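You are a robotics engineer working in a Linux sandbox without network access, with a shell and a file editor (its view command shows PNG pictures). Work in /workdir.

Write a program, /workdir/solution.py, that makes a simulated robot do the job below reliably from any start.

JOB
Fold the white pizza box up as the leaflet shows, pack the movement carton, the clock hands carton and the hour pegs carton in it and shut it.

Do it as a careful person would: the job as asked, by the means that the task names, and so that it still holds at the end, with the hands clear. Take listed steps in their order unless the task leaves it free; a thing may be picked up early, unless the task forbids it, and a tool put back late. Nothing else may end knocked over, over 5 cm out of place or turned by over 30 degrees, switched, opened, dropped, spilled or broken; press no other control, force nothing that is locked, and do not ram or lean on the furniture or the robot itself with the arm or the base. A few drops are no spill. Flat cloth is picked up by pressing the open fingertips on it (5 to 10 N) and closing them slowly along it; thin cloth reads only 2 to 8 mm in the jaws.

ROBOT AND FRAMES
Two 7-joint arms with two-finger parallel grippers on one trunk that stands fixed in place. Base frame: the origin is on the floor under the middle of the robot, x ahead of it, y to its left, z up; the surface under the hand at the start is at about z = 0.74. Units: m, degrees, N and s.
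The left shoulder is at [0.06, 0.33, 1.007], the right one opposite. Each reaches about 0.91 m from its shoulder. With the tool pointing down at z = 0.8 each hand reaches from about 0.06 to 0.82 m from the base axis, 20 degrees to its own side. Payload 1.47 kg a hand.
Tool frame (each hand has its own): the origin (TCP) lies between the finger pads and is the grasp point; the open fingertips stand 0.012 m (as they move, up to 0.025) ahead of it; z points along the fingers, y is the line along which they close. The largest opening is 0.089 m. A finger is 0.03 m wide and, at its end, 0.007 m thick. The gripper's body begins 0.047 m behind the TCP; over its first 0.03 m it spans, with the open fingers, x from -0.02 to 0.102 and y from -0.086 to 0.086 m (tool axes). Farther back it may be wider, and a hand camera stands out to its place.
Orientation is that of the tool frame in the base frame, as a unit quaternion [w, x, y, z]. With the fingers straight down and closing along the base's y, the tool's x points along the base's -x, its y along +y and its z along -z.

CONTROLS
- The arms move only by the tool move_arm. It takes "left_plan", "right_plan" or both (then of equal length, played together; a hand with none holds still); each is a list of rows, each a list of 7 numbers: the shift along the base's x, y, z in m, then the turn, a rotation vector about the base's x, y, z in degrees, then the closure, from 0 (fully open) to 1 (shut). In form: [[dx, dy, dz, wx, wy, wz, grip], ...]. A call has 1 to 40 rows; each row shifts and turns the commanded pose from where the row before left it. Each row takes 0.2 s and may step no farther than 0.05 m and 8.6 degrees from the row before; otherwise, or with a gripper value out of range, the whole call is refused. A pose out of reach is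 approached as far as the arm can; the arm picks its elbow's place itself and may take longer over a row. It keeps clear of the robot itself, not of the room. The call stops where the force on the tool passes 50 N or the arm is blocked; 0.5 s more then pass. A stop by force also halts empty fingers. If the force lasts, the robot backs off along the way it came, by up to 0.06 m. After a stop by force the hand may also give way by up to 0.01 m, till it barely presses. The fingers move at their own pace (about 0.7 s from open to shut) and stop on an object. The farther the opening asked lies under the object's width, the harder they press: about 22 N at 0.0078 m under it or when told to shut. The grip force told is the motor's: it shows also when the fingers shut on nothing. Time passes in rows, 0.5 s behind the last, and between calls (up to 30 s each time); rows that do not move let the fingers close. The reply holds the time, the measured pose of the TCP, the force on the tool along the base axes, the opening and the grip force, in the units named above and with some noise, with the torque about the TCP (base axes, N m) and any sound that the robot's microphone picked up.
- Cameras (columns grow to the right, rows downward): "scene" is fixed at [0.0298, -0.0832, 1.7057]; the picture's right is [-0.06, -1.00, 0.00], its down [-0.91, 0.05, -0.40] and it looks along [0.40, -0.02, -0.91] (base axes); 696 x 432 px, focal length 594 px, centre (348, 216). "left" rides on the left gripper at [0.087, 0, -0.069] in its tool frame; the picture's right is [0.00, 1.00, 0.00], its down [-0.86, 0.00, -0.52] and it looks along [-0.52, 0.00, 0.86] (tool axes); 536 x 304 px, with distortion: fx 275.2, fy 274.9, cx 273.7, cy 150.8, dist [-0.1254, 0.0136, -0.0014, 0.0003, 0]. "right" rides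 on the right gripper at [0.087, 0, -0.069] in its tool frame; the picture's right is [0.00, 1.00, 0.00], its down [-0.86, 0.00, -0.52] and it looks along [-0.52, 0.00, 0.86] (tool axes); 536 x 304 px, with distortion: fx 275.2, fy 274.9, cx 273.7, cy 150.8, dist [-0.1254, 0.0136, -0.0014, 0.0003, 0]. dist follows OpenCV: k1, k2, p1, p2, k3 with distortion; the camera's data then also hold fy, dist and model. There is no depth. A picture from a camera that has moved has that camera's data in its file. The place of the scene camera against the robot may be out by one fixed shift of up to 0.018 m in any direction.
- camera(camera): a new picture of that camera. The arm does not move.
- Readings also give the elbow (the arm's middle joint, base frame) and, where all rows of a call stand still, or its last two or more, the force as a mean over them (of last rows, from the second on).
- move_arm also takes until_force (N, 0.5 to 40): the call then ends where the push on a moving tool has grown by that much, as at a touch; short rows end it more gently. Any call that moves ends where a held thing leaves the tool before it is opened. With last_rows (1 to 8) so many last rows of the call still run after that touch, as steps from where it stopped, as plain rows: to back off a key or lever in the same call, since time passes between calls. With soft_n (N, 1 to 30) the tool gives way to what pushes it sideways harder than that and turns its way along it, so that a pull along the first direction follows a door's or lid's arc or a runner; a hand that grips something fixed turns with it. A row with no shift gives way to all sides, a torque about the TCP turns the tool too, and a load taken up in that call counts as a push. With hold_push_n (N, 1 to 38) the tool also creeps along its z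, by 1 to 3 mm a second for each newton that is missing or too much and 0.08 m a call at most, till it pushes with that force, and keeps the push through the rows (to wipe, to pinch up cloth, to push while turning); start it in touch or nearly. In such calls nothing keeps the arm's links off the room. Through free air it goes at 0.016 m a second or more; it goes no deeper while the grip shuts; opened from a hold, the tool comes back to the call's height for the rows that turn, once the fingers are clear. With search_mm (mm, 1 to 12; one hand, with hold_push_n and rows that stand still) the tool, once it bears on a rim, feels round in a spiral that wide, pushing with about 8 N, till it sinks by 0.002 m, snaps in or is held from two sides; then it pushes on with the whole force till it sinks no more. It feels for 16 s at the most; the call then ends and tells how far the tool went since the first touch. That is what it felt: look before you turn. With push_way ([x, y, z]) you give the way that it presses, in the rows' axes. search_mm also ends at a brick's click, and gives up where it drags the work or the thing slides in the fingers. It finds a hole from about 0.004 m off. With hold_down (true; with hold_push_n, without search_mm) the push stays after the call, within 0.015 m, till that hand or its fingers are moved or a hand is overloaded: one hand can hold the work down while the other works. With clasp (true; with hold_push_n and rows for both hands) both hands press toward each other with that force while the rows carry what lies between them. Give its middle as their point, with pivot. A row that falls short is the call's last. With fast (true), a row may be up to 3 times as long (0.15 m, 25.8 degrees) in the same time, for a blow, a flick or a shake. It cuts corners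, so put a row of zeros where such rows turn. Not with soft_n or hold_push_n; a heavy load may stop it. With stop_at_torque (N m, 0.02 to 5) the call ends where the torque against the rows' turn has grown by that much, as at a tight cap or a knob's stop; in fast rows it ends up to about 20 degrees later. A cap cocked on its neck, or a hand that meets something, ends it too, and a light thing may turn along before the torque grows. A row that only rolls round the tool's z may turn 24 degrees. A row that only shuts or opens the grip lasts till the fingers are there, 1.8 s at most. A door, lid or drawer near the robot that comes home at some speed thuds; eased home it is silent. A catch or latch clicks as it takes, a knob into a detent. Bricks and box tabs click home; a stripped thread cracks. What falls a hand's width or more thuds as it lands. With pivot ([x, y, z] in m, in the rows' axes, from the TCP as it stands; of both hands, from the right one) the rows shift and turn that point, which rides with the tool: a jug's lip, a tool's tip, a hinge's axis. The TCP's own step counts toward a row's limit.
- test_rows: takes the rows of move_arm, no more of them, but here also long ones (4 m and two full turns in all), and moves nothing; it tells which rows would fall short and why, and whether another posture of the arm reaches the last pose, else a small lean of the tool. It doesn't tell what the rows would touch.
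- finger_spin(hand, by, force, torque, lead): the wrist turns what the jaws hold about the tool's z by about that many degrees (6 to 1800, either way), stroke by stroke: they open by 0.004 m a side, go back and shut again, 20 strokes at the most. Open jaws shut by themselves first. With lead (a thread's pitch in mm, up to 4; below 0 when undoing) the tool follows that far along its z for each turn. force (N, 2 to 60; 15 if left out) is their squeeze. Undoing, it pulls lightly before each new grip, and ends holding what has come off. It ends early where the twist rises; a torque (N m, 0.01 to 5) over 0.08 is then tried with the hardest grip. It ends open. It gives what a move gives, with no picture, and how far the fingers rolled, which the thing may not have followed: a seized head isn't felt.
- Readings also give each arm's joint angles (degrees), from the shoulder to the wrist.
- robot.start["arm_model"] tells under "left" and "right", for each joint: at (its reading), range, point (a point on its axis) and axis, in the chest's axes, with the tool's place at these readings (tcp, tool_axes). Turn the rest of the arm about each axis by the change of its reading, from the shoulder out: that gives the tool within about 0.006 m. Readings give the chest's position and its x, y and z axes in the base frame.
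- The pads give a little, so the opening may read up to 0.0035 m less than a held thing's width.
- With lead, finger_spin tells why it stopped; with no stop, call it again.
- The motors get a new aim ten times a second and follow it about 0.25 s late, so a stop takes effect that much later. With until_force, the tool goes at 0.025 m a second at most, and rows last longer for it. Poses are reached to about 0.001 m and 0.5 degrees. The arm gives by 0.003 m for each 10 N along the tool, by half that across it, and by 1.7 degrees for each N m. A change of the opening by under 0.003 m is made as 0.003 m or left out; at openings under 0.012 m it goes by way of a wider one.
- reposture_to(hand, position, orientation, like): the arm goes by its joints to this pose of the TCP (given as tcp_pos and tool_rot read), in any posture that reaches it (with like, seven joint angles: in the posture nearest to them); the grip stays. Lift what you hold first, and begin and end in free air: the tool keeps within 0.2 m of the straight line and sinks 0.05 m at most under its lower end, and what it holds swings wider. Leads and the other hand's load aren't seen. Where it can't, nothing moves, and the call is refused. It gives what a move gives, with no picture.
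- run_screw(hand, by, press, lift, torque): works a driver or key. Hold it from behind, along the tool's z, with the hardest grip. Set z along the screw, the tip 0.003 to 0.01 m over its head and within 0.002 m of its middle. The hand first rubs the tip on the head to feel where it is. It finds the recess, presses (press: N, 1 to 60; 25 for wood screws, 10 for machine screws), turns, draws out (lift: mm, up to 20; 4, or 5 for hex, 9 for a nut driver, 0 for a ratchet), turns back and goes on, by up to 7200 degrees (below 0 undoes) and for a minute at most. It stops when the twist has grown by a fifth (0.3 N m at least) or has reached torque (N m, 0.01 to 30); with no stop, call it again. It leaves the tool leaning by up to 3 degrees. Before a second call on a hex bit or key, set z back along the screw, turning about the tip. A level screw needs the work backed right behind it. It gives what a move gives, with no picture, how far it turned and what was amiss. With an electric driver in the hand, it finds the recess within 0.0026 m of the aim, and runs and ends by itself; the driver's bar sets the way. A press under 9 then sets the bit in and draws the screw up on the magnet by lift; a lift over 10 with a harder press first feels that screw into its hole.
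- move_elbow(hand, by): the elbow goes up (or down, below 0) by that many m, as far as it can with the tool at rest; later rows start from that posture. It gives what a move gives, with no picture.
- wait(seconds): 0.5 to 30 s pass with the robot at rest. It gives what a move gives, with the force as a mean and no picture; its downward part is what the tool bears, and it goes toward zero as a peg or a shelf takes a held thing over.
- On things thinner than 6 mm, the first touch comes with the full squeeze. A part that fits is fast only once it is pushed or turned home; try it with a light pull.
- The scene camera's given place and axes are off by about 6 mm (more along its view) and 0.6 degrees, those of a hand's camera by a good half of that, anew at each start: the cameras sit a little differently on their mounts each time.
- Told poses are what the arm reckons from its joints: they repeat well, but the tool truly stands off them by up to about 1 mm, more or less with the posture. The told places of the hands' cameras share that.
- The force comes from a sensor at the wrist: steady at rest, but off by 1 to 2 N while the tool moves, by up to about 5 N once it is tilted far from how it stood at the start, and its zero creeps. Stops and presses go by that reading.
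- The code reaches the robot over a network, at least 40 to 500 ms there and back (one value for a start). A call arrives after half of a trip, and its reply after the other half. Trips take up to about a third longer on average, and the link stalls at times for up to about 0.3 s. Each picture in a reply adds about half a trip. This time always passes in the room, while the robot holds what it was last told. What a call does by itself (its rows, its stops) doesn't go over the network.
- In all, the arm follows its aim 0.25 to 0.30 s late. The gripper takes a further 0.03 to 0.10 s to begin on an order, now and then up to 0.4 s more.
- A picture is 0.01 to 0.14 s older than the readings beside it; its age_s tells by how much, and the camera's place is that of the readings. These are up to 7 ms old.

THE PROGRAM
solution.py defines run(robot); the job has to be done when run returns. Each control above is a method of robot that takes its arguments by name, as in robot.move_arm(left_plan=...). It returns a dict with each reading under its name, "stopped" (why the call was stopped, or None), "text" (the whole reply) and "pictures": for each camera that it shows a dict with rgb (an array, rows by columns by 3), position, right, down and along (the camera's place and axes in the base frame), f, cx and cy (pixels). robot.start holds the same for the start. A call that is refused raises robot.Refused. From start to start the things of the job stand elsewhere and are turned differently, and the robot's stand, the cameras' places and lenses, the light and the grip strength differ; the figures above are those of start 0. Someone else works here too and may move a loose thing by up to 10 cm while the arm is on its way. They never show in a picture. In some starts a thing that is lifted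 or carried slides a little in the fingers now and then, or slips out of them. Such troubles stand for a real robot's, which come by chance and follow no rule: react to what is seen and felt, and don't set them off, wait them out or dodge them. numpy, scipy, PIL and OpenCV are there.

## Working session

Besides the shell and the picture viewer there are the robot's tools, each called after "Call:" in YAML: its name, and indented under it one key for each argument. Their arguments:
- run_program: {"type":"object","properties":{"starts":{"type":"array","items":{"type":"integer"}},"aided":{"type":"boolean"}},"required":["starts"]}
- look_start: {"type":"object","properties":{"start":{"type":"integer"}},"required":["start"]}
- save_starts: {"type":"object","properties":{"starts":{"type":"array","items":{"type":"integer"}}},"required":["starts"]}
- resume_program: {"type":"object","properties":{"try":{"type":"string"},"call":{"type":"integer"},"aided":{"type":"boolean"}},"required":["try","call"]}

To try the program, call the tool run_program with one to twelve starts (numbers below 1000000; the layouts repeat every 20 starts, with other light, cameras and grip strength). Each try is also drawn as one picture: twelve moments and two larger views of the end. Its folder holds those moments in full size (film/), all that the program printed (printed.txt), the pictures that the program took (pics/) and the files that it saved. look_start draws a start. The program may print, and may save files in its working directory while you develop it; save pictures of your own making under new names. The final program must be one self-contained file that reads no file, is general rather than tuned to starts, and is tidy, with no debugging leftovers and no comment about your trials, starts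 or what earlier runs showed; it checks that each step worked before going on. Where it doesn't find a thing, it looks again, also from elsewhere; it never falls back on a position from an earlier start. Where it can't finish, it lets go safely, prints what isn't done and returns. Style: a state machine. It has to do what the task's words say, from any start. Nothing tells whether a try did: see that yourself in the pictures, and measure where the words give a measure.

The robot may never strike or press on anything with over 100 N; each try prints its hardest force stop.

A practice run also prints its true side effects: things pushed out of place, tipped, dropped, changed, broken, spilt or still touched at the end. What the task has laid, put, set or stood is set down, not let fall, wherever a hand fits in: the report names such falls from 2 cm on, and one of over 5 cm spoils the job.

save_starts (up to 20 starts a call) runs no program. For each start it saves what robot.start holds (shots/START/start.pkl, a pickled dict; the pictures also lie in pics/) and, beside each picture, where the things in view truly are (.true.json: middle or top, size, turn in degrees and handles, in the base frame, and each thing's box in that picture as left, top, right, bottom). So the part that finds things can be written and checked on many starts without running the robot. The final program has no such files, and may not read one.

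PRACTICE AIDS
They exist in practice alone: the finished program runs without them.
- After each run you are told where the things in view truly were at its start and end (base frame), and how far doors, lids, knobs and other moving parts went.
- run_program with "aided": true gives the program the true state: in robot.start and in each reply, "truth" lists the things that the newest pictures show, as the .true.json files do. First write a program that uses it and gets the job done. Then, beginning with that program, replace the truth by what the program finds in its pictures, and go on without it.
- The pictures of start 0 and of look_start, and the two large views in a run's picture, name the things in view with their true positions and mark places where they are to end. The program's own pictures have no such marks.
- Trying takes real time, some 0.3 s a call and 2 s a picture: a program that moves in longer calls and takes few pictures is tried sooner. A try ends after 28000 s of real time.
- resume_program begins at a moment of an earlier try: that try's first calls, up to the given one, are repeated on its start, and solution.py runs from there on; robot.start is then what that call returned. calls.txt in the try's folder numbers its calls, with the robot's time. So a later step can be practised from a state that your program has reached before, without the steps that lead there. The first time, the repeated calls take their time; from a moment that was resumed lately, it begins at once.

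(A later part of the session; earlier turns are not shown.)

```bash
cd /workdir; cat src/h_folds.py; cat dev/v1.py
```

```text
# ---------------------------------------------------------------- folding motions, in box axes
#
# A flap is taken off the table by the pad of one open finger: the pad's corner presses on the
# cut edge, rolls it up by friction, and the other corner is twisted under it. `side` (1 or -1)
# says at which end of the crease the hand's camera is.

FINGER_HALF, FINGER_THICK = 15, 7
Scoop = namedtuple("Scoop", "force opening lean twist roll back")
FLAP_SCOOP = Scoop(force=10, opening=80, lean=3.5, twist=5, roll=7, back=3)
STRIP_SCOOP = Scoop(force=7, opening=62, lean=8, twist=8, roll=11, back=4)


def pad_at(spot, axes, opening, way, corner=0):
    """The end of the pad of the finger that stands toward way, at a spot."""
    return Pose.of_tip(spot, axes, opening, (corner, np.sign(axes[:, 1] @ way) * opening / 2, 0))


def back_at(spot, axes, way, offset=FINGER_THICK):
    """The end of the shut fingers' back that faces way, at a spot."""
    return Pose.of_tip(spot, axes, 0, (0, np.sign(axes[:, 1] @ way) * offset, 0))


class Flap(namedtuple("Flap", "hinge out length side")):
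    """A part of the blank that lies on the table beyond a crease, and how the hand meets it."""

    @property
    def crease(self):
        return np.cross(Z, self.out)

    def along(self, angle):
        return self.out * cos(angle) + Z * sin(angle)

    def underside(self, angle, reach):
        return self.hinge + HALF_CARD * (Z + self.along(angle - 90)) + reach * self.along(angle)

    def axes(self, lean, twist=0, roll=0):
        return turn(Z, twist) @ turn(self.out, roll) @ tool_axes(self.side * self.crease, self.out, lean)

    def corner(self, which, opening):
        return self.side * vec(which * FINGER_HALF, opening / 2, 0)

    def contact(self, angle, lean, overlap):
        """Where the fingertips are when they bear on the flap, overlapping it by so much."""
        if angle < 90 - lean:
            return self.underside(angle, self.length) + overlap * self.axes(lean)[:, 2]
        return self.underside(angle, self.length - overlap)

    def ready_pose(self, scoop):
        spot = self.hinge + FINGER_HALF * self.crease + (self.length + 5) * self.out + 4 * Z
        return Pose.of_tip(spot, self.axes(scoop.lean, scoop.twist), scoop.opening, self.corner(1, scoop.opening))

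    def under_pose(self, edge, scoop, lean, depth, share):
        """The pad's leading corner under an edge; share is how much of the roll is left."""
        axes = self.axes(lean, -scoop.back * share, scoop.roll * share)
        return Pose.of_tip(edge + depth * axes[:, 2] - FINGER_HALF * self.crease, axes, scoop.opening,
                           self.corner(-1, scoop.opening))

    def arc_pose(self, angle, lean=12):
        overlap = ramp(angle, (36, 90 - lean), (6, 11))
        opening = ramp(angle, (70, 115), (FLAP_SCOOP.opening, 27))
        return pad_at(self.contact(angle, lean, overlap), self.axes(lean), opening, self.out)

    def press_pose(self, angle):
        return back_at(self.contact(angle, 0, 8), self.axes(0), -self.out)

    def pressed_angle(self, hand):
        tip = hand.pose.tip((0, -self.side * FINGER_THICK, 0)) - self.hinge - HALF_CARD * Z
        out, up = tip @ self.out, tip[2]
        return math.degrees(math.atan2(up, out) + math.asin(HALF_CARD / math.hypot(up, out))) % 360


def get_under(hand, flap, scoop, path):
    """Scoop the flap's edge off the table and lead it along the path, pushing on it."""
    ready, push = flap.ready_pose(scoop), -scoop.force * flap.out
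    first, second = flap.corner(1, scoop.opening), flap.corner(-1, scoop.opening)
    hand.move([ready.shifted(60 * Z)])
    hand.lower_to(ready)
    hand.touch_down(15, force=2, step=2)
    sunk = hand.aim.shifted(-Z * max(0, hand.give(0.5 * Z - push)[2]))
    hand.move([sunk] * 6, push=push)
    rolls, twists = np.linspace(0, 1, round(scoop.roll / 1.8) + 1)[1:], np.linspace(0, 1, scoop.back + 1)[1:]
    aim = hand.aim
    hand.move([aim.turned(turn(flap.out, scoop.roll * s), second).shifted(Z * s * scoop.roll / 22)
               for s in rolls], push=push)
    aim = hand.aim
    hand.move([aim.turned(turn(Z, -(scoop.twist + scoop.back) * s), first) for s in twists], push=push)
    hand.move(path[1:], start=path[0], push=push)
    if hand.force @ flap.out < 2 or abs((hand.pose.tcp - path[-1].tcp) @ flap.out) > 9:
        raise Trouble("the edge slipped off the finger")


def lift_flap(hand, flap, scoop, top):
    """Take a flat flap off the table and bend it up to top degrees."""
    first = math.degrees(3.2 / flap.length)
    get_under(hand, flap, scoop, [
        flap.under_pose(flap.underside(angle, flap.length), scoop, ramp(angle, (first, 22), (scoop.lean, 12)),
                        ramp(angle, (first, 36), (3, 6)), ramp(angle, (first, 30), (1, 0)))
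        for angle in np.linspace(first, 36, 11)])
    hand.move([flap.arc_pose(angle).shifted(hand.give(ramp(angle, (36, 125), (6, 4.5)) * flap.along(angle + 90)))
               for angle in np.linspace(36, top, 10)[1:]])
    hand.job.call("wait", seconds=1)
    hand.shift(15 * flap.out + 45 * Z)


def overbend(hand, flap, goal, most):
    """Bend a raised flap on to goal degrees, with at most so much force, and let it spring back."""
    hand.move([raised(flap.press_pose(15), 75)])
    hand.lower_to(flap.press_pose(15))
    hand.move([flap.press_pose(angle) for angle in np.linspace(15, min(135, goal), 9)[1:]])
    for _ in range(7):
        angle = flap.pressed_angle(hand)
        if angle > goal - 1.5 or hand.force[2] > most:
            break
        hand.shift(flap.press_pose(min(goal + 1, angle + 9)).tcp - hand.pose.tcp, step=3)
    inward = flap.along(flap.pressed_angle(hand) + 90)
    if hand.force @ inward < -7:
        hand.move([hand.pose.shifted(hand.give(7 * inward)).opened(0)])
    hand.job.call("wait", seconds=4)
    reached = flap.pressed_angle(hand)
    hand.shift(60 * Z, step=12)
    return reached


class Ear(namedtuple("Ear", "across end camera")):
    """An ear of a standing side: across points to that side, end to the ear."""

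    def pose(self, angle):
        along = self.end * cos(angle) - self.across * sin(angle)
        inward = -self.across * cos(angle) - self.end * sin(angle)
        axes = tool_axes(self.camera)
        depth = FINGER_HALF * abs(inward @ axes[:, 0]) + FINGER_THICK * abs(inward @ axes[:, 1]) + HALF_CARD
        return Pose.of_tip(96.5 * self.across + 88 * self.end + 36 * along - depth * inward + 8 * Z, axes, 0)


def turn_ear_in(hand, ear, top):
    hand.move([raised(ear.pose(-45), 62)])
    hand.lower_to(ear.pose(-45))
    hand.move([ear.pose(angle) for angle in np.linspace(-45, top, 15)[1:]])
    hand.job.call("wait", seconds=3)
    hand.move([ear.pose(angle) for angle in np.linspace(top, 70, 5)[1:]] + [raised(ear.pose(70), 75)])


class Strip(Flap):
    """The front wall, its top and the inner wall. `wall` is the front wall's angle, `knee` the
    sum of the two folds at its top."""

    def inner_wall(self, wall, top, knee, reach):
        return (self.hinge + HALF_CARD * (Z + self.along(wall + knee - 90)) + 49 * self.along(wall)
                + 7.1 * self.along(wall + top) + reach * self.along(wall + knee))

    def end(self, wall, knee, back=0):
        return self.inner_wall(wall, knee - min(knee / 2, 12), knee, 45 - back)

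    def knee_pose(self, wall, knee, lean, overlap):
        axes = self.axes(lean)
        spot = self.end(wall, knee) + overlap * axes[:, 2] if wall + knee < 90 - lean else self.end(wall, knee, overlap)
        return pad_at(spot, axes, STRIP_SCOOP.opening, Y)

    def curl_pose(self, wall, knee):
        top, lean = min(knee - 10, 90), ramp(knee, (110, 170), (0, -12))
        spot = (self.inner_wall(wall, top, knee, 36) if wall + knee > 90
                else self.inner_wall(wall, top, knee, 45) - 9 * Z)
        return back_at(spot, self.axes(lean), -Y, ramp(wall + knee + lean, (176, 184), (7, -7)))

    def wall_pose(self, wall, opening):
        overlap = ramp(wall, (50, 89), (8, 5))
        return pad_at(self._replace(length=49).contact(wall, 15, overlap), self.axes(15), opening, Y)

    def jaw_pose(self, knee, lean, most_top=82):
        """One pad behind the upright front wall, the other on the inner wall."""
        axes = self.axes(lean)
        spot, across = self.inner_wall(90, min(0.65 * knee, most_top), knee, 36), self.side * axes[:, 1]
        opening = (93.3 - spot[1]) / across[1] if lean >= 0 else (vec(0, 93.3, 50) - spot) @ across
        return pad_at(spot, axes, opening, -Y)


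def crease_strip(hand, strip, scoop):
    """Take the flat strip off the table so that the folds at the wall's top give first."""
    get_under(hand, strip, scoop, [
        strip.under_pose(strip.end(11 - 10 * s, 14 - 8 * s), scoop, 5 + 3 * s, 6 - 1.5 * s, s)
        for s in np.linspace(1, 0, 7)])
    stations = np.array([(11, 14, 5, 6), (16, 25, 2, 6), (20, 37, 0, 6), (23, 50, -3, 7),
                         (32, 65, -3, 10), (55, 55, 0, 12), (88, 48, 0, 12)], float)
    hand.move([strip.knee_pose(*between) for a, b in zip(stations, stations[1:])
               for between in np.linspace(a, b, 4)[1:]])
    hand.job.call("wait", seconds=1.5)
    hand.move([strip.knee_pose(wall, knee, 0, 12) for wall, knee in ((75, 40), (60, 30), (45, 22))])
    hand.shift(vec(0, 20, 40))


def curl_strip(hand, strip):
    """Push the front wall up against the ears and curl the inner wall over them."""
    hand.move([Pose.of_tip((0, 175, height), strip.axes(0), 0) for height in (130, 65)])
    hand.move([strip.curl_pose(wall, ramp(wall, (40, 80), (25, 42))) for wall in np.linspace(42, 89, 8)])
    hand.move([strip.curl_pose(89, knee) for knee in np.linspace(42, 174, 28)[1:]])
    hand.job.call("wait", seconds=3)
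    hand.shift(-20 * Y)
    hand.shift(90 * Z)


def roll_strip(hand, strip):
    """Stand the curled strip up and squeeze the inner wall down past the floor."""
    hand.move([strip.wall_pose(38, 67).shifted(70 * Z), strip.wall_pose(38, 67)])
    hand.move([strip.wall_pose(wall, 67) for wall in np.linspace(46, 89, 8)]
              + [strip.wall_pose(89, opening) for opening in (59, 52, 46, 46)])
    hand.move([strip.jaw_pose(knee, ramp(knee, (90, 125, 155), (15, 5, -12))) for knee in np.linspace(90, 155, 17)[1:]])
    hand.move([strip.jaw_pose(165, -12, 72)] * 3)
    pinch = strip.jaw_pose(180, -12, 72).opened(0)
    hand.move([pinch] * 3)
    hand.job.call("wait", seconds=1.5)
    hand.move([pinch.shifted(-6 * Z)] * 2)
    hand.move([pinch.shifted(-3 * Z).opened(36)] * 2)
    hand.shift(vec(0, -5, 80))


def lock_strip(hand, strip):
    """Pinch the doubled wall at its foot and press it home. Gives how thick and high it was."""
    def astride(height, opening):
        return Pose.of_tip((0, 88.5, height), strip.axes(-4), opening)

    hand.move([astride(70, 31)])
    hand.lower_to(astride(9, 31))
    hand.move([astride(9, 0)] * 4)
    thickness = hand.now.opening
    hand.move([astride(9, 31)] * 2)
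    hand.shift(70 * Z)
    hand.move([Pose.of_tip((0, 85, height), strip.axes(0), 0) for height in (80, 80, 80, 64)])
    hand.touch_down(18)
    hand.move([hand.aim] * 10, push=-28 * Z)
    height = hand.pose.tip()[2]
    hand.shift(70 * Z)
    return thickness, height


# The lid. `back` is the back wall's angle, `lid` and `flap` those of the next two creases, and
# `lift` the lid's angle to the table while both back creases give.

LID_LENGTH = 174.8


def lid_way(angle):
    return vec(0, -cos(angle), sin(angle))


def lid_point(back, lid, reach, outside=HALF_CARD):
    return (vec(0, -91.6, HALF_CARD) + 49.1 * lid_way(back) + reach * lid_way(back + lid)
            + outside * lid_way(back + lid - 90))


def flap_point(back, lid, flap, reach):
    angle = back + lid + flap
    return lid_point(back, lid, 173.3, 0) + reach * lid_way(angle) + HALF_CARD * lid_way(angle - 90)


def back_and_lid(lift):
    lid = max(min(0.43 * lift, 14), lift - 90)
    return lift - lid, lid


def hook_pose(camera, lift, flap, lean=None):
    """The outer pad under the half raised flap."""
    lean = ramp(lift, (0, 35), (32, 5)) if lean is None else lean
    return pad_at(flap_point(*back_and_lid(lift), flap + 5, 22), tool_axes(camera, -Y, lean), 60, -Y)


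def shove_pose(back, lid, lean, overlap):
    """The shut fingers' narrow side behind the lid's free edge."""
    axes = tool_axes(-Y, -Y, lean)
    spot = (lid_point(back, lid, LID_LENGTH) + overlap * axes[:, 2] if back + lid < 90 - lean
            else lid_point(back, lid, LID_LENGTH - overlap))
    return Pose.of_tip(spot, axes, 0, (-FINGER_HALF, 0, 0))


def raise_pose(lift):
    return shove_pose(*back_and_lid(lift), ramp(lift, (40, 90), (42, 30)), ramp(lift, (20, 70, 127), (16, 20, 25)))


def lower_pose(lid):
    return shove_pose(90, lid, 32, LID_LENGTH - 90 / sin(lid))


def stop_pose(y, z):
    """Open fingers as a stop behind the back wall."""
    return Pose.of_tip((0, y, z), tool_axes(-Y, -Y, 12), 80, (-FINGER_HALF, 0, 0))


def tuck_pose(camera, lid, flap, opening=56):
    """One pad on the flap, the other finger on the lid."""
    spot = flap_point(90, lid, flap, 24)
    spans = spot - np.array([lid_point(90, lid, reach) for reach in np.linspace(60, 170, 221)])
    span = spans[abs(np.linalg.norm(spans, axis=1) - opening).argmin()]
    lean = min(-12, math.degrees(math.atan2(span[2], span[1])))
    return pad_at(spot, tool_axes(camera, -Y, lean), opening, Y)


def catch_pose(camera, flap):
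    return pad_at(flap_point(90, 68, flap, 24), tool_axes(camera, -Y, -15), 50, Y)


def hook_lid(hand, camera, flap):
    """Lift the flat lid by its flap till the back creases give, and let it down again."""
    under = hook_pose(camera, 0, flap)
    hand.move([under.shifted(vec(0, -18, 70))])
    hand.lower_to(under.shifted(-18 * Y))
    hand.move([under], step=6)
    hand.move([hook_pose(camera, lift, flap) for lift in np.linspace(0, 100, 22)[1:]])
    hand.job.call("wait", seconds=3)
    hand.move([hook_pose(camera, lift, flap, 5) for lift in np.linspace(100, 40, 8)[1:]])
    hand.shift(60 * Z)
    hand.shift(-130 * Y)


import sys,pickle,json,time
for m in 'a_geometry b_box c_arm d_vision e_scene'.split(): exec(open(f'/workdir/src/{m}.py').read())
np.set_printoptions(precision=2,suppress=True,linewidth=200)
SH={'left':vec(60,330,267),'right':vec(60,-330,267)}
def balls_of(read):
    out=[]
    for h in SH:
        q=read[h+'_tool_rot']; R=Rotation.from_quat([*q[1:],q[0]]).as_matrix(); p=vec(*read[h+'_tcp_pos'])*1000-TABLE
        w,e,_,_=arm_posture(SH[h],p,R)
        out.append(np.column_stack([arm_balls(p,R,read[h+'_width']*1000,w,vec(*read[h+'_elbow'])*1000-TABLE),RADII]))
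    return np.vstack(out)
def load(n):
    D=pickle.load(open(f'/workdir/runs/064_start{n}/data.pkl','rb')); M={h:np.zeros(8) for h in SH}; vs=[];T={}
    for d in D:
        pic=dict(d['pic']); pic['rgb']=cv2.imdecode(np.frombuffer(pic['rgb'],np.uint8),1)
        v=View(pic,M[d['hand']],balls_of(d['read'])); v.hand=d['hand']; vs.append(v)
        for t in d['truth']: T[t['name'].replace('white pizza box ','')]=t
    return vs,M,T
def true_place(T):
    M={'white pizza box':(0,0),'back wall':(0,-91.6),'front wall':(0,91.5),'left side':(96.5,0),'right side':(-96.5,0)}
    A=np.array([M[k] for k in M if k in T]); B=np.array([(T[k].get('pivot') or T[k]['centre'])[:2] for k in M if k in T])*1000
    a,b=A-A.mean(0),B-B.mean(0); yaw=math.degrees(math.atan2((a[:,0]*b[:,1]-a[:,1]*b[:,0]).sum(),(a*b).sum()))
    return vec(*(B.mean(0)-turn(Z,yaw)[:2,:2]@A.mean(0)),yaw)
def draw(view,box,sc=2):
    im=cv2.resize((view.rgb*(0.55+0.45*view.clear[...,None]))[...,::-1].clip(0,255).astype(np.uint8),None,fx=sc,fy=sc,interpolation=cv2.INTER_CUBIC)
    e=expected_edges(view,box); o,s=match_edges(view,e,1.5)
    for p,k in zip(e.pixels,s): cv2.circle(im,tuple(np.round(((p+.5)*sc-.5)*4).astype(int)),5,(0,255,0) if k else (0,0,255),-1,cv2.LINE_AA,2)
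    return im
def sheet(ims,cols,f):
    H=max(a.shape[0] for a in ims); W=max(a.shape[1] for a in ims); S=np.zeros(((len(ims)+cols-1)//cols*H,cols*W,3),np.uint8)
    for i,a in enumerate(ims): S[i//cols*H:i//cols*H+a.shape[0],i%cols*W:i%cols*W+a.shape[1]]=a
    cv2.imwrite(f,S)
if __name__=='__main__':
    acc=[]
    for n in (1,2,5,9,14,19):
        t=time.time(); vs,M,T=load(n); tp=true_place(T)
        b,sp=fit_box(vs,Box(tp+vec(5,-5,1)),{},mounts=list(M.values()))
        ex,fo=edge_tally(vs,b)
        print(n,b.place-tp,M['left'],M['right'],int(fo.sum()),int(ex.sum()),round(time.time()-t,2))
        if n==2: sheet([draw(v,b,1.5) for v in vs],2,'/workdir/v/a.png')
        g=np.mgrid[210:-370:-1/3,0:160:1/3]
        for s in (1,-1):
          for v in vs[4:]:
            P=to_world(b.place,np.stack([s*g[1],g[0],0*g[0]+3],-1)); px=v.project(P); ok=sample(v.clear,px)>0.99
            w=ok/np.linalg.norm(P-v.eye,axis=-1)**4*1e9; pl=sample(v.pale,px); 
            acc.append((pl/np.percentile(v.pale,90)*w,w))
    im=sum(a for a,w in acc)/(sum(w for a,w in acc)+1e-9)
    np.save('/tmp/ortho.npy',im)
```

```bash
cd /workdir; ls dev dev/* | head -100; wc dev/lib.py dev/ops.py; cat dev/ops.py
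```

```text
dev/base.py
dev/comp.py
dev/e1.py
dev/e2.py
dev/e3.py
dev/e4.py
dev/geo0.py
dev/last.sh
dev/lib.py
dev/mk.sh
dev/ops.py
dev/poses.json
dev/rect.py
dev/sheet.py
dev/top.py
dev/v1.py

dev:
base.py
comp.py
e1.py
e2.py
e3.py
e4.py
geo0.py
last.sh
lib.py
mk.sh
ops.py
poses.json
rect.py
sheet.py
top.py
v1.py
  196   746 10526 dev/lib.py
  326   921 19172 dev/ops.py
  522  1667 29698 total
def drag(g,h,goal,camera,at=(0,0),F=10):
    """drag the blank so that its frame comes to goal (x,y,yaw); tool x along camera (box axes)"""
    R=frame(-Z,camera)
    g.fly(**{h:g.pose((*at,40),R,0)})
    g.go(**{h:g.pose((*at,8),R,0)})
    g.rel(h,(0,0,-15),until_force=3,step=0.003,tag='touch')
    g.go(**{h:g.still(h,2)},hold_push_n=F,tag='press')
    z=g.p[h][2]; g.set_box(*goal); p,Rw,_=g.pose((*at,3),R,0); p[2]=z
    g.go(**{h:(p,Rw,0)},hold_push_n=F,step=0.012,turn=4,tag='drag')
def lean_frame(way,deg,cam):
    return rot(np.cross(Z,way),deg)@frame(-Z,cam)
def hold_on(g,h,at,R,push=V(0,0,0),F=30,fly=True,z=3):
    if fly: g.fly(**{h:g.pose((*at,max(75,z+40)),R,1)})
    g.go(**{h:g.pose((*at,z+12),R,1)})
    g.rel(h,(0,0,-20),until_force=3,step=0.004,tag='touch')
    f=push+Z*F; way=-unit(g.give(h,f))
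    g.go(**{h:g.still(h,4)},hold_push_n=float(-f@way),hold_down=True,push_way=g.way(way),tag='hold')
def scoop_frame(e,cam,phi,twist=0,roll=0):
    b=np.cross(Z,e)
    return rot(Z,twist)@rot(e,roll)@rot(b,phi)@frame(-Z,cam)
def follow(g,h,path,**kw):
    """play the nominal path as steps from wherever the hand is aimed now"""
    g.p[h],g.R[h]=path[0][0],path[0][1]
    return g.go(**{h:path[1:]},**kw)

def scoop(g,h,H,e,L,cam,lean=20,F=7,l0=5):
    """raise the flap with hinge point H, outward way e and length L to 36 degrees; gives the hinge as felt"""
    gr=0.3; w=88.8*(1-gr)/2; b=np.cross(Z,e)
    s=np.sign(frame(-Z,cam)[:,1]@e); k=np.sign(cam@b)
    A=(15*k,s*w,0); B=(-15*k,s*w,0)
    R=scoop_frame(e,cam,l0,8)
    g.fly(**{h:g.pose(H+e*(L+6)+Z*25,R,gr,A)})
    g.go(**{h:g.pose(H+e*(L+4)+Z*4,R,gr,A)})
    g.rel(h,(0,0,-15),until_force=2,step=0.002,tag='touch table')
    kw=dict(hold_push_n=F,push_way=g.way(-e))
    sink=max(0,g.give(h,e*F+Z*0.5)[2]); print('   sink',round(sink,2))
    g.go(**{h:g.about(h,A,np.eye(3),-Z*sink,2)+g.about(h,A,np.eye(3),-Z*sink,1)*2},tag='press',**kw)
    g.go(**{h:g.about(h,B,rot(e,11),(0,0,0.5),6)},tag='roll',**kw)
    g.go(**{h:g.about(h,A,rot(Z,-12),(0,0,0),4)},tag='twist',**kw)
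    def corner(t):
        a=math.radians(t); return H+e*(L*math.cos(a)+1.5*math.sin(a))+Z*(1.5+L*math.sin(a)-1.5*math.cos(a))
    t0=math.degrees(5.1/L)
    def at(t):
        phi=np.interp(t,(t0,30),(l0,lean)); f=np.interp(t,(t0,30),(1,0)); d=np.interp(t,(t0,36),(4.5,6))
        R=scoop_frame(e,cam,phi,-4*f,11*f)
        return g.pose(corner(t)+R[:,2]*d,R,gr,B)
    follow(g,h,[at(t) for t in np.linspace(t0,36,11)],tag='up',**kw)
    tip=g.tip(h,(0,s*w,0)); want=corner(36)+scoop_frame(e,cam,lean)[:,2]*6
    print('   felt offset',tip-want)
    if g.force(h)@e<2: raise Stop('flap lost')
    return H+e*((tip-want)@e)+b*((tip-H)@b)
def arc_pose(g,H,e,L,cam,t,lean,gr,h=None):
    """outer pad's tip bears on the flap at t degrees"""
    w=88.8*(1-gr)/2; s=np.sign(frame(-Z,cam)[:,1]@e); a=math.radians(t)
    d=e*math.cos(a)+Z*math.sin(a); n=Z*math.cos(a)-e*math.sin(a)
    R=scoop_frame(e,cam,lean); P=H+Z*1.5-n*1.5
    if h: P=P+g.give(h,n*np.interp(t,(36,125),(6,4.5)))
    k=np.interp(t,(36,90-lean),(6,11))
    tip=P+d*L+R[:,2]*k if t<90-lean else P+d*(L-11)
    return g.pose(tip,R,gr,(0,s*w,0)),tip
def arc(g,h,H,e,L,cam,t0,top,lean=20,g0=0.3):
    ts=np.linspace(t0,top,int((top-t0)/8)+2)[1:]
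    gr=lambda t: float(np.interp(t,(70,115),(g0,0.7)))
    g.go(**{h:[arc_pose(g,H,e,L,cam,t,lean,gr(t),h)[0] for t in ts]},tag=f'arc {top}')
    s=np.sign(frame(-Z,cam)[:,1]@e); tip=g.tip(h,(0,s*g.r[h+'_width']*500,0))-H-Z*1.5
    t=math.degrees(math.atan2(tip[2],tip@e)+math.asin(1.5/math.hypot(tip[2],tip@e)))
    print('   reckoned angle',round(t,1)); return t
def fold(g,h,name,H,e,L,cam,top,hold=4,lean=12):
    H=scoop(g,h,H,e,L,cam,lean=lean)
    arc(g,h,H,e,L,cam,36,top,lean); g.wait(hold,hands=[h]); g.ang(name)
    g.off(h,e*15+Z*45); return g.ang(name)[0]
def carry(g,h,H,e,cam,t,goal,r=20):
    R=scoop_frame(e,cam,90-t)
    P=lambda r,gr,lift=0: g.pose(H+Z*(1.5+lift)-R[:,2]*r,R,gr)
    g.fly(**{h:P(75,0.6)}); g.go(**{h:P(r,0.6)},step=0.02); g.go(**{h:P(r,1)},tag='pinch')
    up=P(r,1,2); g.set_box(*goal)
    g.go(**{h:[up,P(r,1,2),P(r,1,0.5)]},step=0.015,turn=4,tag='carry')
    g.go(**{h:P(r,0.6,0.5)},tag='open'); g.go(**{h:P(80,0.6)})
def ear(g,h,su,sv,side,cam,top=155,hold=3,lean=None):
    R=frame(-Z,cam) if lean is None else lean_frame(*lean,cam)
    H=V(su*(96.5+25*math.cos(math.radians(side))),sv*88,0)
    def at(t,z=20):
        a=math.radians(t); d=sv*Y*math.cos(a)-su*X*math.sin(a); n=-su*X*math.cos(a)-sv*Y*math.sin(a)
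        k=15*abs(n@R[:,0])+7*abs(n@R[:,1])
        return g.pose(H+38*d-(k+1.5)*n+Z*z,R,1)
    g.fly(**{h:at(-22,80)}); g.go(**{h:at(-22)},step=0.03)
    g.go(**{h:[at(t) for t in np.linspace(-10,top,14)]},tag='ear'); g.wait(hold,hands=[h])
    name=('left' if su>0 else 'right')+(' front' if sv>0 else ' back')+' ear'
    g.ang(name,cams=['scene'])
    g.go(**{h:[at(t) for t in np.linspace(top,95,5)]+[at(95,80)]},tag='back'); g.ang(name,cams=['scene'])
def chain(t1,t2,t3,rho,out=1.5):
    """point on the inner wall's outer face"""
    a1,a2,a3=np.radians([t1,t1+t2,t1+t2+t3]); D=lambda a:V(0,math.cos(a),math.sin(a))
    return V(0,91.5,1.5)+49*D(a1)+7.1*D(a2)+rho*D(a3)+out*D(a3-np.pi/2)
def knee_pose(g,cam,t1,k,lam,gr,over,twist=0,roll=0,x=0,u=0):
    """outer pad on the inner wall: front wall at t1, fold k"""
    k3=min(k/2,12); ab=t1+k; R=scoop_frame(Y,cam,lam,twist,roll); s=np.sign(R[:,1]@Y)
    c=chain(t1,k-k3,k3,45)+R[:,2]*over if ab<90-lam else chain(t1,k-k3,k3,45-over)
    return g.pose(c+X*u,R,gr,(x,s*44.4*(1-gr),0))
def wall_pose(g,cam,t1,lam,gr,over,u=0):
    """outer pad on the front wall's top fold"""
    R=scoop_frame(Y,cam,lam); s=np.sign(R[:,1]@Y); a=math.radians(t1)
    d=V(0,math.cos(a),math.sin(a)); P=V(u,91.5,1.5)+1.5*V(0,d[2],-d[1])
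    c=P+49*d+R[:,2]*over if t1<90-lam else P+(49-over)*d
    return g.pose(c,R,gr,(0,s*44.4*(1-gr),0))
def roll_pose(g,cam,al,lam,t1=92,rho=34,u=0):
    R=scoop_frame(Y,cam,lam); s=np.sign(R[:,1]@Y); k=al-t1; k2=min(k-10,90)
    i=chain(t1,k2,k-k2,rho)+X*u; w=(92-i[1])/math.cos(math.radians(lam)); gr=1-w/88.8
    return g.pose(i,R,gr,(0,-s*w/2,0))
def press_pose(g,H,e,L,cam,t,lam=0,over=10):
    """closed fingers bear on the flap's outer face at t degrees"""
    R=scoop_frame(e,cam,lam); s=np.sign(R[:,1]@e); a=math.radians(t)
    d=e*math.cos(a)+Z*math.sin(a); n=Z*math.cos(a)-e*math.sin(a); P=H+Z*1.5-n*1.5
    c=P+d*L+R[:,2]*over if t<90-lam else P+d*(L-over)
    return g.pose(c,R,1,(0,-s*7,0))
def reckon(g,h,H,e,cam,lam=0):
    s=np.sign(scoop_frame(e,cam,lam)[:,1]@e); c=g.tip(h,(0,-s*7,0))-H-Z*1.5
    return math.degrees(math.atan2(c[2],c@e)+math.asin(1.5/math.hypot(c[2],c@e)))%360
def press(g,h,H,e,L,cam,t0,goal,hold=4,over=8,first=135,Fmax=30,approach=True,name=None):
    R=frame(-Z,cam); P=lambda t: press_pose(g,H,e,L,cam,t,0,over)
    if approach:
        p0=P(t0); g.fly(**{h:(p0[0]+Z*0.045,R,1)}); g.go(**{h:p0})
        g.go(**{h:[P(t) for t in np.linspace(t0,first,9)[1:]]},tag=f'press {first}')
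    for i in range(7):
        t=reckon(g,h,H,e,cam); print('   reckoned',round(t,1))
        if t>goal-1.5 or g.force(h)[2]>Fmax: break
        p=np.array(g.r[h+'_tcp_pos']); want=P(min(goal+1,t+9))[0]
        g.go(**{h:(want+(g.p[h]-p),R,1)},step=0.003,tag='more')
    a=math.radians(t); n=Z*math.cos(a)-e*math.sin(a); f=-g.force(h)@n
    if f>7: g.go(**{h:(np.array(g.r[h+'_tcp_pos'])+g.B@g.give(h,n*7)/1000,R,1)},tag='ease')
    g.wait(hold,hands=[h]); print('   reckoned',round(reckon(g,h,H,e,cam),1))
    if name: g.ang(name)
    g.off(h,(0,0,60),step=0.012)
def ear(g,h,su,sv,side,cam,top=155,hold=3,z=8,t0=-45):
    R=frame(-Z,cam); H=V(su*(96.5+z*math.cos(math.radians(side))),sv*88,0)
    def at(t,z=z):
        a=math.radians(t); d=sv*Y*math.cos(a)-su*X*math.sin(a); n=-su*X*math.cos(a)-sv*Y*math.sin(a)
        k=15*abs(n@R[:,0])+7*abs(n@R[:,1])
        return g.pose(H+36*d-(k+1.5)*n+Z*z,R,1)
    g.fly(**{h:at(t0,75)}); g.go(**{h:at(t0)},step=0.03)
    g.go(**{h:[at(t) for t in np.linspace(t0,top,15)[1:]]},tag='ear'); g.wait(hold,hands=[h])
    g.go(**{h:[at(t) for t in np.linspace(top,70,5)[1:]]+[at(70,75)]},tag='back')
def precrease(g,h,cam):
    gr=0.3; e=Y; H=V(-15*np.sign(cam@X),91.5,0); L=101.1; F=7; l0=8
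    w=88.8*(1-gr)/2; b=np.cross(Z,e)
    s=np.sign(frame(-Z,cam)[:,1]@e); k=np.sign(cam@b)
    A=(15*k,s*w,0); B=(-15*k,s*w,0)
    R=scoop_frame(e,cam,l0,8)
    g.fly(**{h:g.pose(H+e*(L+6)+Z*25,R,gr,A)})
    g.go(**{h:g.pose(H+e*(L+4)+Z*4,R,gr,A)})
    g.rel(h,(0,0,-15),until_force=2,step=0.002,tag='touch table')
    kw=dict(hold_push_n=F,push_way=g.way(-e))
    sink=max(0,g.give(h,e*F+Z*0.5)[2])
    g.go(**{h:g.about(h,A,np.eye(3),-Z*sink,2)+g.about(h,A,np.eye(3),-Z*sink,1)*2},tag='press',**kw)
    g.go(**{h:g.about(h,B,rot(e,11),(0,0,0.5),6)},tag='roll',**kw)
    g.go(**{h:g.about(h,A,rot(Z,-12),(0,0,0),4)},tag='twist',**kw)
    def P(t1,kn,lam,over,f=0): return knee_pose(g,cam,t1,kn,lam,gr,over,-4*f,11*f,-15*k)
    path=[P(np.interp(f,(0,1),(11,1)),np.interp(f,(0,1),(14,6)),np.interp(f,(0,1),(5,8)),np.interp(f,(0,1),(6,4.5)),f) for f in np.linspace(1,0,7)]
    follow(g,h,path,tag='up',**kw)
    T=np.array([(11,14,5,6),(16,25,2,6),(20,37,0,6),(23,50,-3,7),(32,65,-3,10),(55,55,0,12),(88,48,0,12)],float)
    g.go(**{h:[knee_pose(g,cam,*(a+(b-a)*f)[:3],gr,(a+(b-a)*f)[3]) for a,b in zip(T,T[1:]) for f in (0.33,0.67,1)]},tag='crease')
    g.wait(1.5,hands=[h]); g.ang('front wall',cams=['scene'])
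    g.go(**{h:[knee_pose(g,cam,t,k,0,gr,12) for t,k in ((75,40),(60,30),(45,22))]}); g.off(h,(0,20,40))
def push_pose(g,cam,t1,k,rho,lam=0):
    R=scoop_frame(Y,cam,lam); s=np.sign(R[:,1]@Y)
    ab=t1+k; k2=min(k-10,90); c=chain(t1,k2,k-k2,rho) if ab>90 else chain(t1,k2,k-k2,45)-Z*(45-rho)
    f=np.interp(ab+lam,(176,184),(7,-7))
    return g.pose(c,R,1,(0,-s*f,0))
def jaw_pose(g,cam,al,lam,rho=36,t1=90,k2=82,shut=False,up=0):
    R=scoop_frame(Y,cam,lam); s=np.sign(R[:,1]@Y); k=al-t1; k2=min(k*0.65,k2)
    i=chain(t1,k2,k-k2,rho)+Z*up; n=s*R[:,1]
    w=(93.3-i[1])/n[1] if lam>=0 else (V(0,93.3,50)-i)@n
    p,Rw,_=g.pose(i,R,1-w/88.8,(0,-s*w/2,0))
    return p,Rw,1 if shut else 1-w/88.8

def raise_flap(g,h,name,H,e,L,cam,goal=165,top=100,Fmax=15):
    H=scoop(g,h,H,e,L,cam,lean=12,l0=8)
    arc(g,h,H,e,L,cam,36,top,12); g.wait(1,hands=[h])
    g.off(h,e*15+Z*45); t,=g.ang(name)
    press(g,h,H,e,L,cam,15,goal,Fmax=Fmax,name=name); return g.ang(name)[0]
def scoop(g,h,H,e,L,cam,lean=12,F=10,l0=3.5,gr=0.1,ro=7,tw=5):
    w=88.8*(1-gr)/2; b=np.cross(Z,e)
    s=np.sign(frame(-Z,cam)[:,1]@e); k=np.sign(cam@b)
    A=(15*k,s*w,0); B=(-15*k,s*w,0)
    R=scoop_frame(e,cam,l0,tw)
    g.fly(**{h:g.pose(H+b*15+e*(L+6)+Z*25,R,gr,A)})
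    g.go(**{h:g.pose(H+b*15+e*(L+4)+Z*4,R,gr,A)})
    g.rel(h,(0,0,-15),until_force=2,step=0.002,tag='touch table')
    kw=dict(hold_push_n=F,push_way=g.way(-e))
    sink=max(0,g.give(h,e*F+Z*0.5)[2]); print('   sink',round(sink,2))
    g.go(**{h:g.about(h,A,np.eye(3),-Z*sink,2)+g.about(h,A,np.eye(3),-Z*sink,1)*4},tag='press',**kw)
    g.go(**{h:g.about(h,B,rot(e,ro),(0,0,0.3),4)},tag='roll',**kw)
    g.go(**{h:g.about(h,A,rot(Z,-tw-3),(0,0,0),3)},tag='twist',**kw)
    def corner(t):
        a=math.radians(t); return H+e*(L*math.cos(a)+1.5*math.sin(a))+Z*(1.5+L*math.sin(a)-1.5*math.cos(a))
    t0=math.degrees(3.2/L)
    def at(t):
        phi=np.interp(t,(t0,22),(l0,lean)); f=np.interp(t,(t0,30),(1,0)); d=np.interp(t,(t0,36),(3,6))
        R=scoop_frame(e,cam,phi,-3*f,ro*f)
        return g.pose(corner(t)+R[:,2]*d,R,gr,B)
    follow(g,h,[at(t) for t in np.linspace(t0,36,11)],tag='up',**kw)
    tip=g.tip(h,(0,s*g.r[h+'_width']*500,0)); want=corner(36)+scoop_frame(e,cam,lean)[:,2]*6
    print('   felt offset',tip-want)
    if g.force(h)@e<2: raise Stop('flap lost')
    return H+b*((tip-H)@b)
def raise_flap(g,h,name,H,e,L,cam,goal=165,top=100,Fmax=15):
    H=scoop(g,h,H,e,L,cam); g.ang(name,cams=[h])
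    arc(g,h,H,e,L,cam,36,top,12,0.1); g.wait(1,hands=[h])
    g.off(h,e*15+Z*45); t,=g.ang(name,cams=[h])
    press(g,h,H,e,L,cam,15,goal,Fmax=Fmax,name=name); return g.ang(name,cams=[h])[0]
def pack(g,h,name,wd,ht,spot,under=3):
    t=g.T[name]; c=g.toB(np.array(t['centre'])); a=math.radians(t['yaw']); d=g.B.T@V(math.cos(a),math.sin(a),0); d*=np.sign(d@Y)
    print(t); R=frame(-Z,d); op=1-(wd+16)/88.8; sh=1-(wd-under)/88.8; z=12+3
    g.fly(**{h:g.pose((c[0],c[1],90),R,op)}); p=g.pose((c[0],c[1],z),R,sh)
    g.go(**{h:(p[0],p[1],op)},step=0.02); g.go(**{h:[p]*3},tag='grip'); print('   grip force',g.r[h+'_grasp_force'])
    g.off(h,(0,0,75),tag='lift'); R=frame(-Z,Y)
    g.go(**{h:g.pose((*spot,85),R,sh)}); g.go(**{h:g.pose((*spot,12),R,sh)},step=0.02)
    g.rel(h,(0,0,-10),until_force=2,step=0.003,tag='set'); g.rel(h,(0,0,0),g=1-(wd+12)/88.8); g.off(h,(0,0,80))
def lidpt(t1,t2,rho,out=1.5):
    D=lambda a:V(0,-math.cos(math.radians(a)),math.sin(math.radians(a)))
    return V(0,-91.6,1.5)+49.1*D(t1)+rho*D(t1+t2)+out*D(t1+t2-90)
def lid_pose(g,cam,t1,t2,lam,gr,over,tw=0,ro=0,x=0,u=0):
    e=-Y; R=scoop_frame(e,cam,lam,tw,ro); s=np.sign(R[:,1]@e)
    c=lidpt(t1,t2,174.8)+R[:,2]*over if t1+t2<90-lam else lidpt(t1,t2,174.8-over)
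    return g.pose(c+X*u,R,gr,(x,s*44.4*(1-gr),0))
def lid_scoop(g,h,cam,F=5,l0=5,gr=0.25,ro=9,tw=5):
    e=-Y; H=V(0,-91.6,0); L=224
    w=88.8*(1-gr)/2; b=np.cross(Z,e)
    s=np.sign(frame(-Z,cam)[:,1]@e); k=np.sign(cam@b)
    A=(15*k,s*w,0); B=(-15*k,s*w,0)
    R=scoop_frame(e,cam,l0,tw)
    g.fly(**{h:g.pose(H+b*15+e*(L+6)+Z*65,R,gr,A)})
    g.go(**{h:g.pose(H+b*15+e*(L+4)+Z*4,R,gr,A)},step=0.02)
    g.rel(h,(0,0,-15),until_force=2,step=0.002,tag='touch table')
    kw=dict(hold_push_n=F,push_way=g.way(-e))
    g.go(**{h:g.still(h,6)},tag='press',**kw)
    g.go(**{h:g.about(h,B,rot(e,ro),(0,0,0.3),4)},tag='roll',**kw)
    g.go(**{h:g.about(h,A,rot(Z,-tw-3),(0,0,0),3)},tag='twist',**kw); g.ang('lid',cams=[h])
    def at(t):
        f=np.interp(t,(1.2,15),(1,0))
        return lid_pose(g,cam,t*0.57,t*0.43,np.interp(t,(1.2,12),(l0,15)),gr,np.interp(t,(1.2,35),(4,7)),-3*f,ro*f,-15*k)
    follow(g,h,[at(t) for t in np.linspace(1.2,35,14)],tag='up',**kw); g.ang('lid','back wall')
def flappt(t1,t2,t3,d):
    D=lambda a:V(0,-math.cos(math.radians(a)),math.sin(math.radians(a)))
    return lidpt(t1,t2,173.3,0)+d*D(t1+t2+t3)+1.5*D(t1+t2+t3-90)
def span_pose(g,cam,a,b):
    """pad tips at a (back) and b (front)"""
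    d=b-a; w=np.linalg.norm(d); lam=math.degrees(math.atan2(d[2],d[1]))
    return g.pose((a+b)/2,scoop_frame(-Y,cam,lam),1-w/88.8)
def lid_up(g,h,cam):
    lid_scoop(g,h,cam)
    T=np.array([(20,15,7,15),(45,15,12,15),(72,15,20,15),(90,20,25,15),(90,40,28,15)],float)
    g.go(right=[lid_pose(g,cam,c[0],c[1],c[3],0.25,c[2]) for a,b in zip(T,T[1:]) for c in np.linspace(a,b,6)[1:]],tag='lid up')
    g.off('left',(0,30,30)); g.fly(left=g.pose((0,420,250),frame(-Z,X),1))
    g.go(right=[lid_pose(g,cam,90,t,15,0.25,28) for t in np.linspace(40,62,5)[1:]],tag='lid down'); g.ang('lid','back wall')
def lid_frame(cam,lam,tw=0,ro=0): return rot(X,lam)@rot(Z,tw)@rot(-Y,ro)@frame(-Z,cam)
def lid_pose(g,cam,t1,t2,lam,gr,over,tw=0,ro=0,x=0,u=0):
    e=-Y; R=lid_frame(cam,lam,tw,ro); s=np.sign(R[:,1]@e)
    c=lidpt(t1,t2,174.8)+R[:,2]*over if t1+t2<90-lam else lidpt(t1,t2,174.8-over)
    return g.pose(c+X*u,R,gr,(x,s*44.4*(1-gr),0))
def lid_scoop(g,h,cam,F=5,l0=25,gr=0.25,ro=15,tw=5,sg=-1):
    e=-Y; H=V(0,-91.6,0); L=224
    w=88.8*(1-gr)/2; b=np.cross(Z,e)*sg; ro*=sg; tw*=sg
    s=np.sign(frame(-Z,cam)[:,1]@e); k=np.sign(cam@b)
    A=(15*k,s*w,0); B=(-15*k,s*w,0)
    R=lid_frame(cam,l0,tw,-tw/2)
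    g.fly(**{h:g.pose(H+b*15+e*(L+22)+Z*65,R,gr,A)})
    g.go(**{h:[g.pose(H+b*15+e*(L+22)+Z*7,R,gr,A),g.pose(H+b*15+e*(L+6)+Z*7,R,gr,A)]},step=0.02)
    g.rel(h,(0,0,-15),until_force=2,step=0.002,tag='touch table')
    kw=dict(hold_push_n=F,push_way=g.way(-e))
    g.go(**{h:g.still(h,7)},tag='press',**kw)
    R1=lid_frame(cam,l0,tw,ro); R2=lid_frame(cam,l0,-3*sg,ro)
    g.go(**{h:g.about(h,A,R1@R.T,(0,0,10),6)},tag='roll',**kw); g.ang('lid',cams=[h])
    g.go(**{h:g.about(h,A,R2@R1.T,(0,0,0),3)},tag='twist',**kw); g.ang('lid',cams=[h])
    def at(t):
        f=np.interp(t,(2.6,20),(1,0))
        return lid_pose(g,cam,t*0.57,t*0.43,np.interp(t,(15,35),(l0,15)),gr,np.interp(t,(2.6,35),(5,8)),-3*f*sg,ro*f,-15*k)
    follow(g,h,[at(t) for t in np.linspace(2.6,35,14)],tag='up',**kw); g.ang('lid','back wall')
def pad_pose(g,cam,c,lam,w,side=-1):
    """tip edge of the pad on the given v side at c"""
    R=lid_frame(cam,lam); s=np.sign(R[:,1]@Y)*side
    return g.pose(c,R,1-w/88.8,(0,s*w/2,0))
def split(phi):
    t2=min(0.43*phi,15) if phi<105 else phi-90
    return phi-t2,t2
def lid_hook(g,h,cam,top=62):
    w=60
    def P(phi,d=22,th=58,out=0):
        return pad_pose(g,cam,flappt(*split(phi),th,d)-Y*out,float(np.interp(phi,(0,35),(32,5))),w)
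    p=P(0,out=18); g.fly(**{h:(p[0]+Z*0.07,p[1],p[2])}); g.go(**{h:p},step=0.02)
    g.go(**{h:P(0)},step=0.006,tag='under')
    g.go(**{h:[P(f) for f in np.linspace(0,top,16)[1:]]},tag='hook'); g.ang('lid','back wall')
    g.go(**{h:[P(f) for f in np.linspace(top,14,8)[1:]]},tag='back'); g.ang('lid','back wall')
def lid_push(g,h,cam,end,w=66):
    def P(phi):
        return lid_pose(g,cam,*split(phi),float(np.interp(phi,(25,60),(27,15))),1-w/88.8,float(np.interp(phi,(14,90,130),(10,15,26))))
    g.go(**{h:[P(f) for f in np.linspace(14,end,22)]},tag='push'); g.wait(3,hands=('left','right')); g.ang('lid','back wall')
    g.go(**{h:[P(f) for f in np.linspace(end,55,10)[1:]]},tag='back'); g.off(h,(0,-40,50))
def split(phi):
    t2=min(0.43*phi,14) if phi<104 else phi-90
    return phi-t2,t2
def lid_hook(g,h,cam,top=100):
    w=60
    def P(phi,d=22,th=58,out=0):
        return pad_pose(g,cam,flappt(*split(phi),th,d)-Y*out,float(np.interp(phi,(0,35),(32,5))),w)
    p=P(0,out=18); g.fly(**{h:(p[0]+Z*0.07,p[1],p[2])}); g.go(**{h:p},step=0.02)
    g.go(**{h:P(0)},step=0.006,tag='under')
    g.go(**{h:[P(f) for f in np.linspace(0,top,22)[1:]]},tag='hook'); g.wait(3,hands=[h]); g.ang('lid','back wall')
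    g.go(**{h:[P(f) for f in np.linspace(top,14,12)[1:]]},tag='back'); g.ang('lid','back wall')
def span2(g,cam,t2,b,w=80,t1=90):
    rho=np.linspace(60,170,221); A=np.array([lidpt(t1,t2,r) for r in rho])
    a=A[np.argmin(abs(np.linalg.norm(A-b,axis=1)-w))]
    d=b-a; lam=math.degrees(math.atan2(d[2],d[1]))
    return g.pose((a+b)/2,lid_frame(cam,lam),1-w/88.8)
def edge_pose(g,t1,t2,lam,over):
    R=lean_frame(-Y,lam,-Y)
    c=lidpt(t1,t2,174.8)+R[:,2]*over if t1+t2<90-lam else lidpt(t1,t2,174.8-over)
    return g.pose(c,R,1,(-15,0,0))
def lid_push2(g,h):
    P=lambda phi: edge_pose(g,*split(phi),float(np.interp(phi,(40,90),(42,30))),float(np.interp(phi,(20,70,127),(16,20,25))))
    g.fly(**{h:edge_pose(g,*split(24),42,-25)}); g.go(**{h:P(24)},step=0.02)
    g.go(**{h:[P(f) for f in np.linspace(24,127,22)[1:]]},tag='push'); g.ang('lid','back wall')
def tuck_pose(g,cam,t2,t3,d=24,w=56):
    b=flappt(90,t2,t3,d); A=np.array([lidpt(90,t2,r) for r in np.linspace(60,170,221)])
    e=b-A[np.argmin(abs(np.linalg.norm(A-b,axis=1)-w))]
    return pad_pose(g,cam,b,min(-12,math.degrees(math.atan2(e[2],e[1]))),w,1)
```

```bash
cd /workdir; ls runs | tr '\n' ' '; cat dev/last.sh; cat dev/sheet.py; ls start0/pics; ls v | head -50
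```

```text
002_start0 003_start0 004_start0 005_start0 006_start0 007_start0 008_start0 009_start0 010_start0 011_start0 012_start0 013_start0 014_start0 015_start0 016_start0 017_start0 018_start0 019_start0 020_start0 021_start0 022_start0 023_start0 024_start0 025_start0 026_start0 027_start0 028_start0 029_start0 030_start0 031_start0 032_start0 033_start0 034_start0 035_start0 036_start0 037_start0 038_start0 039_start0 040_start0 041_start0 042_start0 043_start0 044_start0 045_start0 046_start0 047_start0 048_start0 049_start0 050_start0 051_start0 052_start0 053_start0 054_start0 055_start0 056_start0 057_start0 058_start0 059_start0 060_start0 061_start0 062_start0 063_start0 064_start1 064_start14 064_start19 064_start2 064_start5 064_start9 #!/bin/bash
cd /workdir; d=$(ls -d runs/* | tail -1); echo $d; date; cat $(find $d -name log.txt) | sed "s/'\([lr][bf]e\|[lr]s\|iw\|wt\|fw\)': [0-9.]*,\? \?//g" | cut -c1-${1:-220}
import sys,glob,cv2,numpy as np
# sheet.py out cols scale files...
out,cols,sc=sys.argv[1],int(sys.argv[2]),float(sys.argv[3]); fs=sys.argv[4:]
im=[]
for f in fs:
    crop=None
    if ':' in f: f,c=f.split(':'); crop=list(map(int,c.split(',')))
    a=cv2.imread(f)
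    if crop: a=a[crop[1]:crop[3],crop[0]:crop[2]]
    a=cv2.resize(a,None,fx=sc,fy=sc,interpolation=cv2.INTER_CUBIC if sc>1 else cv2.INTER_AREA); cv2.putText(a,f.split('/')[-1][:-4],(3,12),0,0.4,(0,255,255),1); im.append(a)
H=max(a.shape[0] for a in im); W=max(a.shape[1] for a in im); rows=(len(im)+cols-1)//cols
S=np.zeros((rows*H,cols*W,3),np.uint8)
for i,a in enumerate(im): S[i//cols*H:i//cols*H+a.shape[0],i%cols*W:i%cols*W+a.shape[1]]=a
cv2.imwrite(out,S)
000_left.json
000_left.png
000_right.json
000_right.png
000_scene.json
000_scene.png
a.png
b.png
c.png
```

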